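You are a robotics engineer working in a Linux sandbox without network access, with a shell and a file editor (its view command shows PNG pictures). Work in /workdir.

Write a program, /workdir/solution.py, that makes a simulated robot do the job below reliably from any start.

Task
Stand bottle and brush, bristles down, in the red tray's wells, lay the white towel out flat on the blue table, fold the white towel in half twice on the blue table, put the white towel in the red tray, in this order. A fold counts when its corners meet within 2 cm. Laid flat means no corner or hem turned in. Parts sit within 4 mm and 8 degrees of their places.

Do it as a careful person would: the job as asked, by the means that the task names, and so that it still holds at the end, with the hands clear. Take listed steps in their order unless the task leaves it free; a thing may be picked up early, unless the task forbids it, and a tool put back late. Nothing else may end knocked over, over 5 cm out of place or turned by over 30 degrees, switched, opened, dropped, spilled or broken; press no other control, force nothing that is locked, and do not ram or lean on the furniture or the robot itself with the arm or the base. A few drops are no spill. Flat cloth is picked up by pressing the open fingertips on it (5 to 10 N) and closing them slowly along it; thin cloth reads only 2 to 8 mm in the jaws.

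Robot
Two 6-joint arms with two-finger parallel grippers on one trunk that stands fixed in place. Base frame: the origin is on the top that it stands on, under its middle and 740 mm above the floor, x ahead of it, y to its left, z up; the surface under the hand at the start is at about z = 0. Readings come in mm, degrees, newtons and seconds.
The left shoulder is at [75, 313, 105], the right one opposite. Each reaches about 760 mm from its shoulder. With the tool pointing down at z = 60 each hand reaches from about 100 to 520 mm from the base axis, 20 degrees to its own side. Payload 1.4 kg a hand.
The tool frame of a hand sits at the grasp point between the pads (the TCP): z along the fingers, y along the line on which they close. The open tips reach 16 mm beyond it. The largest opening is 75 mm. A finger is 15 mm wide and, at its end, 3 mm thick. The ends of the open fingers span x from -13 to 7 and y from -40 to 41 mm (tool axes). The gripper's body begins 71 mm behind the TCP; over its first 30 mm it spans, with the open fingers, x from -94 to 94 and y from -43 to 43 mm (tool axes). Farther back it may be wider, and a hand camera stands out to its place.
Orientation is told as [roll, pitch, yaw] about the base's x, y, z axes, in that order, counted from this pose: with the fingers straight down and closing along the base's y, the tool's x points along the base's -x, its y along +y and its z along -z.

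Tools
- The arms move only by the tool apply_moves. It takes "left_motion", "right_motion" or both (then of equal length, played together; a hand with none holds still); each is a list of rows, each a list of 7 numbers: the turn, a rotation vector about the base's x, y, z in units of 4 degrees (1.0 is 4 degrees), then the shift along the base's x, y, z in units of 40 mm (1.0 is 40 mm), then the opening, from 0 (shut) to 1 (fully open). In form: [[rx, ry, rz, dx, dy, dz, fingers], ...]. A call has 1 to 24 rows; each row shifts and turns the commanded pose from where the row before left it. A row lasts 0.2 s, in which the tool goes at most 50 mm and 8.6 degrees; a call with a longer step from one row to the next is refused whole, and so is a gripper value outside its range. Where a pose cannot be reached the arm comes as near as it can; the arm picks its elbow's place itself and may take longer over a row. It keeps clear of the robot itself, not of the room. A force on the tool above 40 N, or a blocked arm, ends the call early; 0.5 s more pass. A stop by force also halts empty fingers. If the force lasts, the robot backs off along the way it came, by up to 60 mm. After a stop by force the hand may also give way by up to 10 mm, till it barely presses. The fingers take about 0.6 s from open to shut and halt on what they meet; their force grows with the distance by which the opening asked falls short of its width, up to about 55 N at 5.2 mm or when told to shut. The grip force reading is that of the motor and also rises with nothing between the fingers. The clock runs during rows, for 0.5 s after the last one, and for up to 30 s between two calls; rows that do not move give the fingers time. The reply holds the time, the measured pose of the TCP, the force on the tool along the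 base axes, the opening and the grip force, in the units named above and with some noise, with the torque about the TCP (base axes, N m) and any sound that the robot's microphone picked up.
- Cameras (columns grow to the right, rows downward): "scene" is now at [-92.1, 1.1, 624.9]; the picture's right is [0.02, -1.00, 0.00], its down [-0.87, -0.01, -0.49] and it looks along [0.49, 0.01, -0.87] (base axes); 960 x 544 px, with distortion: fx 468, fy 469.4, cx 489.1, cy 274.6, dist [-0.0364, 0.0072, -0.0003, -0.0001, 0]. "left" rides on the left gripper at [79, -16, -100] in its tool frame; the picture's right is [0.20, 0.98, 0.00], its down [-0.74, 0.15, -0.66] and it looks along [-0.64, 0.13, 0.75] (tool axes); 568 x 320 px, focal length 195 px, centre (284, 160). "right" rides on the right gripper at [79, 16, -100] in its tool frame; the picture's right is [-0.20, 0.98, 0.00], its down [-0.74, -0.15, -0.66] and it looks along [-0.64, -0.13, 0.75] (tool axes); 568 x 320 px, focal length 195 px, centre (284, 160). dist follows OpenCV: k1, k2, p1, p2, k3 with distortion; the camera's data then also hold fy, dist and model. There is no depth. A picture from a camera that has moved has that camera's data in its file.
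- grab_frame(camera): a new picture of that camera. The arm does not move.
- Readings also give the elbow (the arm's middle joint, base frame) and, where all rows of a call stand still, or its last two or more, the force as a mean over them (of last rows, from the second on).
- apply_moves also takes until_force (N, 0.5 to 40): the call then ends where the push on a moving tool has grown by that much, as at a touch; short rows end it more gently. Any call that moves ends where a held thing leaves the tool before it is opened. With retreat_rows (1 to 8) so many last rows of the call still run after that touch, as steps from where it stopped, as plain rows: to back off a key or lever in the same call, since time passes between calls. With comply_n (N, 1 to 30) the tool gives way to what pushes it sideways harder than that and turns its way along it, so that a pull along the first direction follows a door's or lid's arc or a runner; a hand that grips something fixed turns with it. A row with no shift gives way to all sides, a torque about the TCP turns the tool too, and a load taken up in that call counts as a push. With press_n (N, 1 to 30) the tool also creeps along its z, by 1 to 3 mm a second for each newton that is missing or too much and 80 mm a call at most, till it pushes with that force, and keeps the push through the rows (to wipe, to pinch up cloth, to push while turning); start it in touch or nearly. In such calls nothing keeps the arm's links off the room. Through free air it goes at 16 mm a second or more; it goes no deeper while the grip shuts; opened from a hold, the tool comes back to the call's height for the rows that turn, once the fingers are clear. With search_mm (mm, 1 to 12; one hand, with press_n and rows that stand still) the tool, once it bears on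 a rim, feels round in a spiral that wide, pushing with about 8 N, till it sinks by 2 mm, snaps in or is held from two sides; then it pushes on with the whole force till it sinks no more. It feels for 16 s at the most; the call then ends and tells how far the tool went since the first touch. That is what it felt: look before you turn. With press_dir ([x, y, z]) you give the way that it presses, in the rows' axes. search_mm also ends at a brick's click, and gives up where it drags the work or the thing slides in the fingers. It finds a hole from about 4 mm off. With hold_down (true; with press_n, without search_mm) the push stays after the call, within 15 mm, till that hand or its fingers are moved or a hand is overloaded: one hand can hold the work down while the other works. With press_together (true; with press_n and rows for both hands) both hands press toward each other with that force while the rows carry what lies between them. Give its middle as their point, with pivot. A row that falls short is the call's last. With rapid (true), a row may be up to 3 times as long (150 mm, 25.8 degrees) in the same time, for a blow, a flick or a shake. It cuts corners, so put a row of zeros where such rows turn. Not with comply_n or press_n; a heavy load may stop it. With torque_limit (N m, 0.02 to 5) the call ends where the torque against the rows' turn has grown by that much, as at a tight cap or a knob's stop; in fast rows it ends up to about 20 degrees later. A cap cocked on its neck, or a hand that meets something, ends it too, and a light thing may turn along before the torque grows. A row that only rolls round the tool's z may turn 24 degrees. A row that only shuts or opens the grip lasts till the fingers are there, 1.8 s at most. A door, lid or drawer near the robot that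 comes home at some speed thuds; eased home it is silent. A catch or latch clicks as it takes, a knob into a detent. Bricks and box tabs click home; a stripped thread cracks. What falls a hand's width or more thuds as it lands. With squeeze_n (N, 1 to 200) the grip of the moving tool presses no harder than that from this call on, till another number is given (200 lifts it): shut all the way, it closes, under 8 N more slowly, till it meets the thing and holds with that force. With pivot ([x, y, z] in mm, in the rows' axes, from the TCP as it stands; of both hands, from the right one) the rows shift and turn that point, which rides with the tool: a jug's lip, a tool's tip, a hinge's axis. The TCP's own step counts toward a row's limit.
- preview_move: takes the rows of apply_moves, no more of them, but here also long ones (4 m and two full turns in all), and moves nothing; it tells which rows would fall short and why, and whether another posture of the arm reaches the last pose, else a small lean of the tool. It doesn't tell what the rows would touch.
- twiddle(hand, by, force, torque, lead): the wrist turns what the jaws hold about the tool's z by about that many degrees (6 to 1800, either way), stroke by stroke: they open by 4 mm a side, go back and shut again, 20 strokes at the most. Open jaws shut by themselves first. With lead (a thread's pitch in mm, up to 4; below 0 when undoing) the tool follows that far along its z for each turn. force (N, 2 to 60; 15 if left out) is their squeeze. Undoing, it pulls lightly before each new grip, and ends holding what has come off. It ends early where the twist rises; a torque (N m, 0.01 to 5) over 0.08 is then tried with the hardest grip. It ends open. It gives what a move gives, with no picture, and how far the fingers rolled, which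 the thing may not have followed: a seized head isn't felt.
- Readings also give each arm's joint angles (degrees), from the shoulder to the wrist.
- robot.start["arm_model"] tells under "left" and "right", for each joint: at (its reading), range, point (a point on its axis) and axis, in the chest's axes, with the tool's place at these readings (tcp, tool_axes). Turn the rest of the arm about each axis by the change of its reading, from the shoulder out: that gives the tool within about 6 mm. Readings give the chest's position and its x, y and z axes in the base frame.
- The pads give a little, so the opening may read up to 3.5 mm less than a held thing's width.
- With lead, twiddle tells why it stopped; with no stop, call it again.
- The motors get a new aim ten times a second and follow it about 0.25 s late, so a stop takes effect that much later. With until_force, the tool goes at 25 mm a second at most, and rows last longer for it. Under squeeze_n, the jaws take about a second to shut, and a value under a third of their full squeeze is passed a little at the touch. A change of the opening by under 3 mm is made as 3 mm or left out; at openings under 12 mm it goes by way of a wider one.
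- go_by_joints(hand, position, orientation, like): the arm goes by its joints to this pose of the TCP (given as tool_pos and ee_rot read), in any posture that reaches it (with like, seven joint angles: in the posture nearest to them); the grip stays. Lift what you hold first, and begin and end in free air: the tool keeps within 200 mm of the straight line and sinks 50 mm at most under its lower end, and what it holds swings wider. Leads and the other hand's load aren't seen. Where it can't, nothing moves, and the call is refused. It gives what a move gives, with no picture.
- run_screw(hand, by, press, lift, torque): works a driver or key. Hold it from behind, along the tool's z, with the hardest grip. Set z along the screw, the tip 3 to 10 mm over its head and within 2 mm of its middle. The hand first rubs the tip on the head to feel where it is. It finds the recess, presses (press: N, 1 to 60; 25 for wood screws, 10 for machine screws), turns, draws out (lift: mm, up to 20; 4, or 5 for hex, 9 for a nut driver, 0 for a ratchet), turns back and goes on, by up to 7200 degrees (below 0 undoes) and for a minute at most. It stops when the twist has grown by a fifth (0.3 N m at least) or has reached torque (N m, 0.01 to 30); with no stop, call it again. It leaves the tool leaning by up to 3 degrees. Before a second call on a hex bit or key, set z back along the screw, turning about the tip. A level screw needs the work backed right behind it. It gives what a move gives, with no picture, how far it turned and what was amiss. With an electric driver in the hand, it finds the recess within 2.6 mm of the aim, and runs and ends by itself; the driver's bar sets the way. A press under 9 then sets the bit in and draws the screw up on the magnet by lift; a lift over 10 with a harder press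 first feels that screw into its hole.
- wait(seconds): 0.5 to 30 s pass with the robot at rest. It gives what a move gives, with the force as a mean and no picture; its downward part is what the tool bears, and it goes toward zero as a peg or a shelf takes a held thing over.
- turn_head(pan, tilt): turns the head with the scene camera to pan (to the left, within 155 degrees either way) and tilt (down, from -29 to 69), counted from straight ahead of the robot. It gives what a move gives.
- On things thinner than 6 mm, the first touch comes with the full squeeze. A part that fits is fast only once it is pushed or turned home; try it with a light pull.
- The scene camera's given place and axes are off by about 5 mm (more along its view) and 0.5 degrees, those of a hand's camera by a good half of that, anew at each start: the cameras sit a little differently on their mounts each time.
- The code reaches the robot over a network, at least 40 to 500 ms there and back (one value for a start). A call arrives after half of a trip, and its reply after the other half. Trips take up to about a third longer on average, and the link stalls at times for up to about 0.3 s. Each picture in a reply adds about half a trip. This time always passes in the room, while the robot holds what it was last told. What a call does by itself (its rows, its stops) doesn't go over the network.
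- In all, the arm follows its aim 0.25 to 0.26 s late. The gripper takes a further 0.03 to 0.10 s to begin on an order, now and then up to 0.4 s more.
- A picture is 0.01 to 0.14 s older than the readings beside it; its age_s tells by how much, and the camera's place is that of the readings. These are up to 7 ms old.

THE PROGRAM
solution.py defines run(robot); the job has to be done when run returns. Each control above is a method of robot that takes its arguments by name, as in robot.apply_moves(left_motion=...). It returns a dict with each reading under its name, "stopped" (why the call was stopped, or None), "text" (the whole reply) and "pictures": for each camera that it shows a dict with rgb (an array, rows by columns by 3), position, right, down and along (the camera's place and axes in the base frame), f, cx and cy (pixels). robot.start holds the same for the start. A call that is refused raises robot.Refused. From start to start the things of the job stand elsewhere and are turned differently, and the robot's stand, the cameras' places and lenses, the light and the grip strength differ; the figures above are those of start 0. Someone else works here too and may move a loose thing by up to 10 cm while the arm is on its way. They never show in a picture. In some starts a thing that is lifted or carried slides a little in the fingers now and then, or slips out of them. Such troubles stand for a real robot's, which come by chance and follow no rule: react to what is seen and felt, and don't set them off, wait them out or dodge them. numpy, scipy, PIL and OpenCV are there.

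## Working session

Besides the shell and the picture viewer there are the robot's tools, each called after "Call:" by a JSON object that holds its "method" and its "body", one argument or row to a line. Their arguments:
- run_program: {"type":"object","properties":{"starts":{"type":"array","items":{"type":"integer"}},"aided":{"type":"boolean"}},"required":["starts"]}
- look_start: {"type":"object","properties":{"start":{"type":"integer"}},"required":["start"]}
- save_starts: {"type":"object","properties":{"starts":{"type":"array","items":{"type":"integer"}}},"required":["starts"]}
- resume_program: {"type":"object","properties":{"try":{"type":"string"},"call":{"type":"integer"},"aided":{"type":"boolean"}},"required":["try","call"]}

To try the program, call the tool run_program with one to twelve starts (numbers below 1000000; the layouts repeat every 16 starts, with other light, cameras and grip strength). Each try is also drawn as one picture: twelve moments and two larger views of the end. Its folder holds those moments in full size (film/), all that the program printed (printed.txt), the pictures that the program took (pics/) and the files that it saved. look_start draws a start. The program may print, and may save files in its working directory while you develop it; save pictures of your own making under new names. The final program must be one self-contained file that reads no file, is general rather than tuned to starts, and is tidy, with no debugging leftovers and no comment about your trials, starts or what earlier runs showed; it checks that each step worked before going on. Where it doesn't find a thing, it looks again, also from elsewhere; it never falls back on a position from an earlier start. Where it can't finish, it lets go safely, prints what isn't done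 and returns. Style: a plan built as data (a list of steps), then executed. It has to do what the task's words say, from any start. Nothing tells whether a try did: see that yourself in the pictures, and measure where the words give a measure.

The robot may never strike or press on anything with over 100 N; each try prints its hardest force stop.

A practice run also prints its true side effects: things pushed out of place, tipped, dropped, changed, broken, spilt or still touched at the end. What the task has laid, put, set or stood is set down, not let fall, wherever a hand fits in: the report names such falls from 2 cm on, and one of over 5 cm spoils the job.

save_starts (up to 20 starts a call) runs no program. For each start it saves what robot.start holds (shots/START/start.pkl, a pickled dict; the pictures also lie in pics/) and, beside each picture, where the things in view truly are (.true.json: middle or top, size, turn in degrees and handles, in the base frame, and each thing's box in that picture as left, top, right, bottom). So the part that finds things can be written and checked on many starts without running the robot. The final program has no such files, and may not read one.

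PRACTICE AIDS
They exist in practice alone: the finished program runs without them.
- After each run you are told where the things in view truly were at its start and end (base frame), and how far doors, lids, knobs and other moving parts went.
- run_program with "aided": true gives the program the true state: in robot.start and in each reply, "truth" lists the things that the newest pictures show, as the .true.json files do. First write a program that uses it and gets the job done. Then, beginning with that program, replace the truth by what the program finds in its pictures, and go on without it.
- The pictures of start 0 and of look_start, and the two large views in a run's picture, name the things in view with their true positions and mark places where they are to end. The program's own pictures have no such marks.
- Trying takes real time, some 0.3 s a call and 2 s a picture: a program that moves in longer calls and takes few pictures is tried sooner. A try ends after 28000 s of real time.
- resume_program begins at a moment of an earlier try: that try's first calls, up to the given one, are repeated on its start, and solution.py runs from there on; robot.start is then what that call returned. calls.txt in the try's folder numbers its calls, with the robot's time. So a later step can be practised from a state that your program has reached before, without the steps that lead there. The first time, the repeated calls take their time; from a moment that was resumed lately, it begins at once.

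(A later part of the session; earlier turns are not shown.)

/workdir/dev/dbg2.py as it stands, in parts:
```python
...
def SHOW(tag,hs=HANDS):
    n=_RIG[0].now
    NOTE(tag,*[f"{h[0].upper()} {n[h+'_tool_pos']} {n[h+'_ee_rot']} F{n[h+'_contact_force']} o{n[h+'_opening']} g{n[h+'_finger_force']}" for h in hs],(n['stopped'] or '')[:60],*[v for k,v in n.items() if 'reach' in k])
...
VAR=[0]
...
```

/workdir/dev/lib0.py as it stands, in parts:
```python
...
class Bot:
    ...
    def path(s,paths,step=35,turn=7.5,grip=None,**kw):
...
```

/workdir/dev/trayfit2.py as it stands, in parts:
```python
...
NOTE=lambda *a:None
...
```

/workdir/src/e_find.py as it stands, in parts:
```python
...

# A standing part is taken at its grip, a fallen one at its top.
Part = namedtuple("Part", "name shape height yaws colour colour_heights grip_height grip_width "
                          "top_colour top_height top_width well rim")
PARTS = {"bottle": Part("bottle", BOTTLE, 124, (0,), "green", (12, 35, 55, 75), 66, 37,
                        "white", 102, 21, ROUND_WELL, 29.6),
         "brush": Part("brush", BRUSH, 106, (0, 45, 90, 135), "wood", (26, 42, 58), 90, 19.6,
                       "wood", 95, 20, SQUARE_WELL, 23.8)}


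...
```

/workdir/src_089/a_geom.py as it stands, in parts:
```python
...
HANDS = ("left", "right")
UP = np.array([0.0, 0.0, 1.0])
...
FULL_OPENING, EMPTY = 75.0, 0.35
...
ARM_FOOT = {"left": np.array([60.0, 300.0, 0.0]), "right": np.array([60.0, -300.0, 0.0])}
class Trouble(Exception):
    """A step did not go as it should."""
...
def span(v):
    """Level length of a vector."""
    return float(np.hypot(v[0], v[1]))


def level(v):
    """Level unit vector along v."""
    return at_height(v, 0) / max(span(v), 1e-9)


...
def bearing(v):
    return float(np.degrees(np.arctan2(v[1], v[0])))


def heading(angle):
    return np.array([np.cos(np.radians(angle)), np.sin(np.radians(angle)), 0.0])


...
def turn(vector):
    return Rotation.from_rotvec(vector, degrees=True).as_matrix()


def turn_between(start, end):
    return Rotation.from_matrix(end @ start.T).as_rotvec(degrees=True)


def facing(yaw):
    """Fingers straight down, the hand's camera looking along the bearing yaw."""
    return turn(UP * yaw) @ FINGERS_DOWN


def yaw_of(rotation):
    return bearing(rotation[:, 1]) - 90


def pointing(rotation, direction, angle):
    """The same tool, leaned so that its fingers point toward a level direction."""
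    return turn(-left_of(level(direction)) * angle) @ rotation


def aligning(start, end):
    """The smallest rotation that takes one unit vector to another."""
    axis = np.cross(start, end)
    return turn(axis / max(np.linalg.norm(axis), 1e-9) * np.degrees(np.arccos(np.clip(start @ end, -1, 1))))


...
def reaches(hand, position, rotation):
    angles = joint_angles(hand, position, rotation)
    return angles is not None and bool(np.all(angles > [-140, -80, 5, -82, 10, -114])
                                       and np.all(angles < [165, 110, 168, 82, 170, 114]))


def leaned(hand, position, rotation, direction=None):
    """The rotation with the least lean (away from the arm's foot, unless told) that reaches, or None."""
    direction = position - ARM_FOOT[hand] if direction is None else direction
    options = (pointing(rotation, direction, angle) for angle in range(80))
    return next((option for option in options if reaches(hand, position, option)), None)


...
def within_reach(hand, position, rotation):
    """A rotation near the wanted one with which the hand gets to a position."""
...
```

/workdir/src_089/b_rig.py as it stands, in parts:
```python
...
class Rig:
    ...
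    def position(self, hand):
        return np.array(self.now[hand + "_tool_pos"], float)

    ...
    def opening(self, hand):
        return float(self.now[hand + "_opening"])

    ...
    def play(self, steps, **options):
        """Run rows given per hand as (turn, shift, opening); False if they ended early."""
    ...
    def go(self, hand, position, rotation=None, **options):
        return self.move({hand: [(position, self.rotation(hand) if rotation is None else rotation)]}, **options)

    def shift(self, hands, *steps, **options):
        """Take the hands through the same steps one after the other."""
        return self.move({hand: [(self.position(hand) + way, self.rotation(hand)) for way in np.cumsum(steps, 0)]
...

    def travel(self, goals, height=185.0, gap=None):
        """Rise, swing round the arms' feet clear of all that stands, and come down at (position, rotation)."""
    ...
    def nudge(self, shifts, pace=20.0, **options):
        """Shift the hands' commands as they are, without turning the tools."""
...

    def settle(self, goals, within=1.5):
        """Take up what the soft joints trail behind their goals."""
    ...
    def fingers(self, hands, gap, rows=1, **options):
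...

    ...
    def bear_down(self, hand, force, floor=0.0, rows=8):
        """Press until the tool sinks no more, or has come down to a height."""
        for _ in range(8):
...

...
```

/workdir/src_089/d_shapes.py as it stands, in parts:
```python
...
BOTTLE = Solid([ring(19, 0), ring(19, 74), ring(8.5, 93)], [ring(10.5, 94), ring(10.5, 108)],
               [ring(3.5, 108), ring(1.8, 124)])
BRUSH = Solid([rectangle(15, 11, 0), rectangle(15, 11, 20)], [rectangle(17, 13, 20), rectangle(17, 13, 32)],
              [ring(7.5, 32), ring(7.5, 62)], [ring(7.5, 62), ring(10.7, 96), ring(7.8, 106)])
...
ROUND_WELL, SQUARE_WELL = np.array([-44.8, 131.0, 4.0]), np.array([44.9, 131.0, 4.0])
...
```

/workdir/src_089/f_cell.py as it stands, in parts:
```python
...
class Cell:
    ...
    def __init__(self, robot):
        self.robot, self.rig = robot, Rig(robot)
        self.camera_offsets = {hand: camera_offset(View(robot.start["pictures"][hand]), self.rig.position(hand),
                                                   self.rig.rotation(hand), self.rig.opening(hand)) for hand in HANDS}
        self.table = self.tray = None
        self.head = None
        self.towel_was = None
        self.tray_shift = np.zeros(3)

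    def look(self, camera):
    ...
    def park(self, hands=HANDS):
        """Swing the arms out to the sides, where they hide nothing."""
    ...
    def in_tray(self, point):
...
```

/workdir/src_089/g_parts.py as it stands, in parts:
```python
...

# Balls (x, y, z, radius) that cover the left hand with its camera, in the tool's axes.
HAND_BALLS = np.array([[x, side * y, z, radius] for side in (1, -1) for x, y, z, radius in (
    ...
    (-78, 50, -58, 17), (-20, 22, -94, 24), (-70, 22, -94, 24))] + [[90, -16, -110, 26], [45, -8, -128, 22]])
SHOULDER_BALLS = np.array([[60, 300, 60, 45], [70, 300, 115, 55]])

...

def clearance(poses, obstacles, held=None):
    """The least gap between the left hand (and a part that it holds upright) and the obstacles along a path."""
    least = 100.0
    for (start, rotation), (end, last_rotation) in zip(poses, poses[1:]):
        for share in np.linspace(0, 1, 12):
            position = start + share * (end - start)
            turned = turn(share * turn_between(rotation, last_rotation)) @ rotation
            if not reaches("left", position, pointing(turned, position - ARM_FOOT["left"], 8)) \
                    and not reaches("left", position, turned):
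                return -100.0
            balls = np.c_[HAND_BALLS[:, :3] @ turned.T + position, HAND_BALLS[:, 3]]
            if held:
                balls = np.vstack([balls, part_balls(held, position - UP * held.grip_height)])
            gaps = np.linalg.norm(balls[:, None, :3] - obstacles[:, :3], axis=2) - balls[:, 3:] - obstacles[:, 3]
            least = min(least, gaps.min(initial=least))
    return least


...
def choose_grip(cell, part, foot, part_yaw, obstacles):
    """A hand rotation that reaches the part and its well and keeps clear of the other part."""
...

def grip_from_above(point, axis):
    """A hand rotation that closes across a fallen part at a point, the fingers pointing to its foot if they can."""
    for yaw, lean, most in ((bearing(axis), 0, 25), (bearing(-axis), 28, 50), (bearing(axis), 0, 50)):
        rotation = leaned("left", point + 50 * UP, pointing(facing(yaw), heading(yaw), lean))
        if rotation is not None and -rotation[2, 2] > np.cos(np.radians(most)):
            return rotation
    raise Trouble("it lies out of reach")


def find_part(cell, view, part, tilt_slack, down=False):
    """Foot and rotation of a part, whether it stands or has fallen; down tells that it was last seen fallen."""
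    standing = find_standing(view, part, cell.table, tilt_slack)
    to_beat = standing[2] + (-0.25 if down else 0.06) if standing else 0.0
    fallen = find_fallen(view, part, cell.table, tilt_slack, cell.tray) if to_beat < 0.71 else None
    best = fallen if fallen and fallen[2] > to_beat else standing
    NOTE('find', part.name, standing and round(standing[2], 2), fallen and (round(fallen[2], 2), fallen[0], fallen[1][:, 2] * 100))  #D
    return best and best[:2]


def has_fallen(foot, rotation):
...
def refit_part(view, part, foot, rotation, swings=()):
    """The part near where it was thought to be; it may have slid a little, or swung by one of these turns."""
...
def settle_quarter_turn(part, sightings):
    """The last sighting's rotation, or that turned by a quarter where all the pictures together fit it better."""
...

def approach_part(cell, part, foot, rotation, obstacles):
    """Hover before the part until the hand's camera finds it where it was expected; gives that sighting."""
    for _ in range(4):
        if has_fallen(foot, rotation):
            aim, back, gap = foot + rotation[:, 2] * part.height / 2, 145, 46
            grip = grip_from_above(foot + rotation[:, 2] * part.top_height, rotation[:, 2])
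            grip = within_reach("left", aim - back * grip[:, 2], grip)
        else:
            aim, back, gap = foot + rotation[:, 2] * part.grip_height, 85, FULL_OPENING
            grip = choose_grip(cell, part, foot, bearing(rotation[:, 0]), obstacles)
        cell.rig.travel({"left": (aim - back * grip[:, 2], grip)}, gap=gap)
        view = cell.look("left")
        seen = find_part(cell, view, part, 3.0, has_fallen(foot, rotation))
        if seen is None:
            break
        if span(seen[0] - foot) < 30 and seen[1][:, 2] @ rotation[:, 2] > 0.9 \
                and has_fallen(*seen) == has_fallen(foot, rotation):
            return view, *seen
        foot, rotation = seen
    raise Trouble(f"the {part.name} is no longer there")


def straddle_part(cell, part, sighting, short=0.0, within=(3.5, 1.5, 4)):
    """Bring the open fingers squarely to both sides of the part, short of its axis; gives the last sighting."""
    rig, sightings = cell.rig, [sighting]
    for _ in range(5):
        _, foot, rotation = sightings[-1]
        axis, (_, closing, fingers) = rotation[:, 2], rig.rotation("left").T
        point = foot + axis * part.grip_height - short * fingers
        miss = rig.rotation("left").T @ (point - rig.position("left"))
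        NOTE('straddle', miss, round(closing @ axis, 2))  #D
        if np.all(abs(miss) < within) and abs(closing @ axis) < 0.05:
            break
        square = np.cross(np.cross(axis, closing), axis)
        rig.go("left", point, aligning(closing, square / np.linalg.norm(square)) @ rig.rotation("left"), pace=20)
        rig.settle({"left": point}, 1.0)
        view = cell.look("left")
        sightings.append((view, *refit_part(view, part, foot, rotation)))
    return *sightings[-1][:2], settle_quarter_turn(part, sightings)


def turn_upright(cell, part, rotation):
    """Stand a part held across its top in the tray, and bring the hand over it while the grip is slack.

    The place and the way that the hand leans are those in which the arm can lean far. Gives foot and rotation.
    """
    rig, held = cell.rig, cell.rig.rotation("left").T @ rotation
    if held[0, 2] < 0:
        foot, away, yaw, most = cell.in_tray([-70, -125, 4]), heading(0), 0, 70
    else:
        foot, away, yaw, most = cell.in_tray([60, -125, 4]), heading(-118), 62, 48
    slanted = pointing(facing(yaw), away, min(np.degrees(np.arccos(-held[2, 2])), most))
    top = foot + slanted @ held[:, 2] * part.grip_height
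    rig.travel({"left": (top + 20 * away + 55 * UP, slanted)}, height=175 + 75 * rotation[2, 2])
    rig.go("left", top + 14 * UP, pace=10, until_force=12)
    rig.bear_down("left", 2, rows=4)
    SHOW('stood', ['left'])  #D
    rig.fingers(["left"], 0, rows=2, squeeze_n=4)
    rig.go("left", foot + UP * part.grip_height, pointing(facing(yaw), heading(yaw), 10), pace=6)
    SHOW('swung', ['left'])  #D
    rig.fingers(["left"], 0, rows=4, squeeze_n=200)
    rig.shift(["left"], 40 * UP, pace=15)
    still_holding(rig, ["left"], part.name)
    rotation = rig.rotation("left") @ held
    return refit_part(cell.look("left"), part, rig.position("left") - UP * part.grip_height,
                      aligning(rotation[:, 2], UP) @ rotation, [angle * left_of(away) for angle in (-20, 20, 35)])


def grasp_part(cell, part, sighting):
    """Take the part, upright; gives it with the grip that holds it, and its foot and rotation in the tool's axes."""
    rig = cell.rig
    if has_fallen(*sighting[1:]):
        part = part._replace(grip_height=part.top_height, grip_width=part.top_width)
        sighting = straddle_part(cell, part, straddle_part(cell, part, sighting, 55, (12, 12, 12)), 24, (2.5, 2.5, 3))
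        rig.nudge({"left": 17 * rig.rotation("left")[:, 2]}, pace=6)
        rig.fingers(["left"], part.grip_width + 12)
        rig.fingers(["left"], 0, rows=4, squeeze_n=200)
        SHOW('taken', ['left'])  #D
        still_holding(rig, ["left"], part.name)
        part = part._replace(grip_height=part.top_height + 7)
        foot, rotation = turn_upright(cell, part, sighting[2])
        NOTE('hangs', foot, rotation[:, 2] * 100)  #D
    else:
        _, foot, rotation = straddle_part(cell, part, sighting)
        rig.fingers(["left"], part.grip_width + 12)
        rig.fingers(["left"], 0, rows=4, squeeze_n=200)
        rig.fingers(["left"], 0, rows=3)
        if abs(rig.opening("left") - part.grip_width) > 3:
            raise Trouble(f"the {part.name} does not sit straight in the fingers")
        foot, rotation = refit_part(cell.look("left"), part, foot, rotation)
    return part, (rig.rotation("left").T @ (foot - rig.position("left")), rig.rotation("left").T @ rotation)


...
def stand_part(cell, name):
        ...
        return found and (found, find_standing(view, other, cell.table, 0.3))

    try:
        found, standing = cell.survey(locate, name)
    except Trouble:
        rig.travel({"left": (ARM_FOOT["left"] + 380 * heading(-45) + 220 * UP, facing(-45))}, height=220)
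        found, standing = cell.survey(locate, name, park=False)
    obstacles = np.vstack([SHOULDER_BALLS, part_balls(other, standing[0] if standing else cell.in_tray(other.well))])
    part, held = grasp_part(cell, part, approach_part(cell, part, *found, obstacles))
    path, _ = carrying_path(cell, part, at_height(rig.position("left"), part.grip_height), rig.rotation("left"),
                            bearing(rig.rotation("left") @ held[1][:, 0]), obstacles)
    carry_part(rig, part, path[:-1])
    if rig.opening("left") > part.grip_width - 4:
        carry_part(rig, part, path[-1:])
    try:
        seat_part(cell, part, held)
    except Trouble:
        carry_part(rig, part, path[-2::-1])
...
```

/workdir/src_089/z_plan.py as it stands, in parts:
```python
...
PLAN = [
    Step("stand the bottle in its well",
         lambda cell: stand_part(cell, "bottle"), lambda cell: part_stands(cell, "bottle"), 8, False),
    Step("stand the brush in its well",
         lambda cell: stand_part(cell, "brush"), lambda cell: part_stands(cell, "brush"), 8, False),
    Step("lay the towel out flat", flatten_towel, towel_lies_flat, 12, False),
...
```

```bash
cd /workdir; python3 - <<'E'
import re
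p='src/e_find.py'; s=open(p).read()
s=s.replace('''# A standing part is taken at its grip, a fallen one at its top.
Part = namedtuple("Part", "name shape height yaws colour colour_heights grip_height grip_width "
                          "top_colour top_height top_width well rim")
PARTS = {"bottle": Part("bottle", BOTTLE, 124, (0,), "green", (12, 35, 55, 75), 66, 37,
                        "white", 102, 21, ROUND_WELL, 29.6),
         "brush": Part("brush", BRUSH, 106, (0, 45, 90, 135), "wood", (26, 42, 58), 90, 19.6,
                       "wood", 95, 20, SQUARE_WELL, 23.8)}
''','''# A standing part is taken at its grip, a fallen one at its top or its waist.
Part = namedtuple("Part", "name shape height yaws colour colour_heights grip_height grip_width "
                          "top_colour top_height top_width waist_height waist_width well rim")
PARTS = {"bottle": Part("bottle", BOTTLE, 124, (0,), "green", (12, 35, 55, 75), 66, 37,
                        "white", 102, 21, 52, 37, ROUND_WELL, 29.6),
         "brush": Part("brush", BRUSH, 106, (0, 45, 90, 135), "wood", (26, 42, 58), 90, 19.6,
                       "wood", 95, 20, 54, 14.5, SQUARE_WELL, 23.8)}
''')
open(p,'w').write(s)

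p='src/f_cell.py'; s=open(p).read()
s=s.replace('''        self.towel_was = None
''','''        self.towel_was = None
        self.shun_top = False
''')
open(p,'w').write(s)

p='src/g_parts.py'; s=open(p).read()
s=s.replace("# Balls (x, y, z, radius) that cover the left hand with","# Balls (x, y, z, radius) that cover a hand with")
s=s.replace("SHOULDER_BALLS = np.array([[60, 300, 60, 45], [70, 300, 115, 55]])","SHOULDER_BALLS = np.array([ball for y in (300, -300) for ball in ([60, y, 60, 45], [70, y, 115, 55])])")
s=s.replace('''def clearance(poses, obstacles, held=None):
    """The least gap between the left hand (and''','''def clearance(poses, obstacles, held=None, hand="left"):
    """The least gap between a hand (and''')
s=s.replace('''            if not reaches("left", position, pointing(turned, position - ARM_FOOT["left"], 8)) \\
                    and not reaches("left", position, turned):''','''            if not reaches(hand, position, pointing(turned, position - ARM_FOOT[hand], 8)) \\
                    and not reaches(hand, position, turned):''')
a=s.index("def grip_from_above"); b=s.index("def find_part")
s=s[:a]+'''def room_to_grip(hand, point, rotation, obstacles):
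    return clearance([(point - 60 * rotation[:, 2], rotation), (point, rotation)], obstacles, hand=hand)


def grip_at_top(point, axis, obstacles):
    """A rotation in which the left hand closes across a fallen part's top, or None where that is awkward."""
    for yaw, lean, most in ((bearing(axis), 0, 20), (bearing(-axis), 28, 45)):
        rotation = leaned("left", point + 50 * UP, pointing(facing(yaw), heading(yaw), lean))
        if rotation is not None and -rotation[2, 2] > np.cos(np.radians(most)) \\
                and room_to_grip("left", point, rotation, obstacles) > 5:
            return rotation
    return None


def grip_at_waist(point, axis, obstacles):
    """The hand, and its rotation, that closes across a fallen part most squarely and with the most room."""
    options = []
    for hand, yaw in product(HANDS, (bearing(axis), bearing(-axis))):
        for direction in (heading(yaw), -heading(yaw), point - ARM_FOOT[hand]):
            rotation = leaned(hand, point + 50 * UP, facing(yaw), direction)
            gap = -np.inf if rotation is None else room_to_grip(hand, point, rotation, obstacles)
            if gap > -15 and rotation[2, 2] < -0.7:
                options.append((min(gap, 15) / 40 - rotation[2, 2] - abs(rotation[2, 1]) / 2, hand, rotation))
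    if not options:
        raise Trouble("it lies out of reach")
    return max(options, key=lambda option: option[0])[1:]


def plan_grip(cell, part, foot, rotation, obstacles):
    """How to take a part as it is now: where on it, with which hand and in which rotation."""
    axis = rotation[:, 2]
    if not has_fallen(foot, rotation):
        return "grip", "left", choose_grip(cell, part, foot, bearing(rotation[:, 0]), obstacles)
    grip = None if cell.shun_top else grip_at_top(foot + axis * part.top_height, axis, obstacles)
    if grip is not None:
        return "top", "left", grip
    return "waist", *grip_at_waist(foot + axis * part.waist_height, axis, obstacles)


'''+s[b:]
a=s.index("def approach_part"); b=s.index("def turn_upright")
s=s[:a]+'''def approach_part(cell, part, foot, rotation, obstacles):
    """Hover before the part until the hand's camera finds it where it was expected.

    Gives where the part is to be taken, by which hand, and that sighting.
    """
    for _ in range(4):
        where, hand, grip = plan_grip(cell, part, foot, rotation, obstacles)
        NOTE('plan', where, hand, foot, rotation[:, 2] * 100, grip[:, 2] * 100, round(yaw_of(grip)))  #D
        height, back, gap = {"grip": (part.grip_height, 85, FULL_OPENING), "top": (part.height / 2, 145, 46),
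                             "waist": (part.waist_height, 135, part.waist_width + 26)}[where]
        hover = foot + rotation[:, 2] * height - back * grip[:, 2]
        cell.park([other for other in HANDS if other != hand])
        cell.rig.travel({hand: (hover, grip if where == "grip" else within_reach(hand, hover, grip))}, gap=gap)
        view = cell.look(hand)
        seen = find_part(cell, view, part, 3.0, has_fallen(foot, rotation))
        if seen is None:
            break
        if span(seen[0] - foot) < 30 and seen[1][:, 2] @ rotation[:, 2] > 0.9 \\
                and has_fallen(*seen) == has_fallen(foot, rotation):
            return where, hand, (view, *seen)
        foot, rotation = seen
    raise Trouble(f"the {part.name} is no longer there")


def straddle_part(cell, hand, part, sighting, short=0.0, within=(3.5, 1.5, 4)):
    """Bring the open fingers squarely to both sides of the part, short of its axis; gives the last sighting."""
    rig, sightings = cell.rig, [sighting]
    for _ in range(5):
        _, foot, rotation = sightings[-1]
        axis, (_, closing, fingers) = rotation[:, 2], rig.rotation(hand).T
        point = foot + axis * part.grip_height - short * fingers
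        miss = rig.rotation(hand).T @ (point - rig.position(hand))
        NOTE('straddle', miss, round(closing @ axis, 2))  #D
        if np.all(abs(miss) < within) and abs(closing @ axis) < 0.05:
            break
        square = np.cross(np.cross(axis, closing), axis)
        rig.go(hand, point, aligning(closing, square / np.linalg.norm(square)) @ rig.rotation(hand), pace=20)
        rig.settle({hand: point}, 1.0)
        if span(point - rig.position(hand)) > 20:
            raise Trouble(f"the hand does not get to the {part.name}")
        view = cell.look(hand)
        sightings.append((view, *refit_part(view, part, foot, rotation)))
    return *sightings[-1][:2], settle_quarter_turn(part, sightings)


def pinch_fallen(cell, hand, part, sighting, reach):
    """Close the fingers across a fallen part, so far on from 24 mm before its axis; gives its rotation."""
    rig = cell.rig
    sighting = straddle_part(cell, hand, part, sighting, 55, (12, 12, 12))
    rig.fingers([hand], part.grip_width + 18)
    sighting = straddle_part(cell, hand, part, sighting, 24, (2.5, 2.5, 3))
    rig.nudge({hand: reach * rig.rotation(hand)[:, 2]}, pace=6)
    rig.fingers([hand], part.grip_width + 12)
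    rig.fingers([hand], 0, rows=4, squeeze_n=200)
    rig.fingers([hand], 0, rows=3)
    SHOW('taken', [hand])  #D
    if not -5 < rig.opening(hand) - part.grip_width < 2.5:
        raise Trouble(f"the {part.name} does not sit well in the fingers")
    return sighting[2]


def lay_in_tray(cell, hand, part, sighting):
    """Take a fallen part by its waist and lay it in the tray's open part, where its top is easy to grip."""
    rig, place = cell.rig, cell.in_tray([0, -35, 4])
    part = part._replace(grip_height=part.waist_height, grip_width=part.waist_width)
    axis = pinch_fallen(cell, hand, part, sighting, 21)[:, 2]
    tool = (aligning(axis, level(axis)) if abs(axis[2]) < 0.5 else np.eye(3)) @ rig.rotation(hand)
    tool = turn(UP * (bearing(place - ARM_FOOT[hand]) - yaw_of(tool))) @ tool
    rig.travel({hand: (place + 75 * UP, tool)}, height=160)
    rig.go(hand, place + 22 * UP, pace=10, until_force=12)
    rig.bear_down(hand, 2, rows=4)
    SHOW('laid', [hand])  #D
    rig.fingers([hand], part.grip_width + 18, rows=4)
    rig.shift([hand], 90 * UP, pace=20)


'''+s[b:]
a=s.index("def grasp_part"); b=s.index("        rig.fingers([\"left\"], part.grip_width + 12)\n        rig.fingers([\"left\"], 0, rows=4, squeeze_n=200)\n        rig.fingers([\"left\"], 0, rows=3)")
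s=s[:a]+'''def grasp_part(cell, part, sighting):
    """Take the part, upright; gives it with the grip that holds it, and its foot and rotation in the tool's axes."""
    rig = cell.rig
    if has_fallen(*sighting[1:]):
        part = part._replace(grip_height=part.top_height, grip_width=part.top_width)
        rotation = pinch_fallen(cell, "left", part, sighting, 17)
        part = part._replace(grip_height=part.top_height + 7)
        foot, rotation = turn_upright(cell, part, rotation)
        NOTE('hangs', foot, rotation[:, 2] * 100)  #D
    else:
        _, foot, rotation = straddle_part(cell, "left", part, sighting)
'''+s[b:]
s=s.replace('''    part, held = grasp_part(cell, part, approach_part(cell, part, *found, obstacles))
''','''    try:
        where, hand, sighting = approach_part(cell, part, *found, obstacles)
        if where == "waist":
            lay_in_tray(cell, hand, part, sighting)
            cell.shun_top = False
            return
        part, held = grasp_part(cell, part, sighting)
    except Trouble:
        cell.shun_top = not cell.shun_top
        raise
    cell.shun_top = False
''')
open(p,'w').write(s)
p='src/z_plan.py'; s=open(p).read()
s=s.replace('"bottle"), 8, False','"bottle"), 10, False').replace('"brush"), 8, False','"brush"), 10, False')
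open(p,'w').write(s)
E
cat > dev/pdrop.py <<'E'

# dev plan: parts only; the part is let fall once at a random place of its way
del PLAN[2:]
_carry=carry_part; _dropped=[]
def carry_part(rig,part,path):
    rng=np.random.default_rng(VAR[0]+SEED)
    victim='brush' if rng.random()<0.17 else 'bottle'
    if part.name!=victim or _dropped: return _carry(rig,part,path)
    _dropped.append(1)
    pts=[path[0],path[1],path[2],path[3]]
    rig.go('left',*pts[0],pace=30)
    L=np.cumsum([0]+[np.linalg.norm(b[0]-a[0]) for a,b in zip(pts,pts[1:])]); u=rng.random()*L[-1]*0.95
    k=int(np.searchsorted(L,u,side='right'))-1; f=(u-L[k])/(L[k+1]-L[k])
    for q in pts[1:k+1]: rig.go('left',*q,pace=30)
    d=pts[k+1][0]-pts[k][0]
    rig.go('left',pts[k][0]+f*d,turn(f*turn_between(pts[k][1],pts[k+1][1]))@pts[k][1],pace=30)
    spin=np.r_[rng.normal(size=2),0]; spin*=6/np.linalg.norm(spin); d=level(d)*22
    rig.play({'left':[(spin,d,0),(spin,d,0),(spin,d,75),(0*UP,d,75)]})
    NOTE('DROPPED',part.name,rig.position('left'))
    raise Trouble('dropped for practice')
SEED=0
E
bash dev/mk2.sh pdrop >/dev/null
```

```text
(no output)
```

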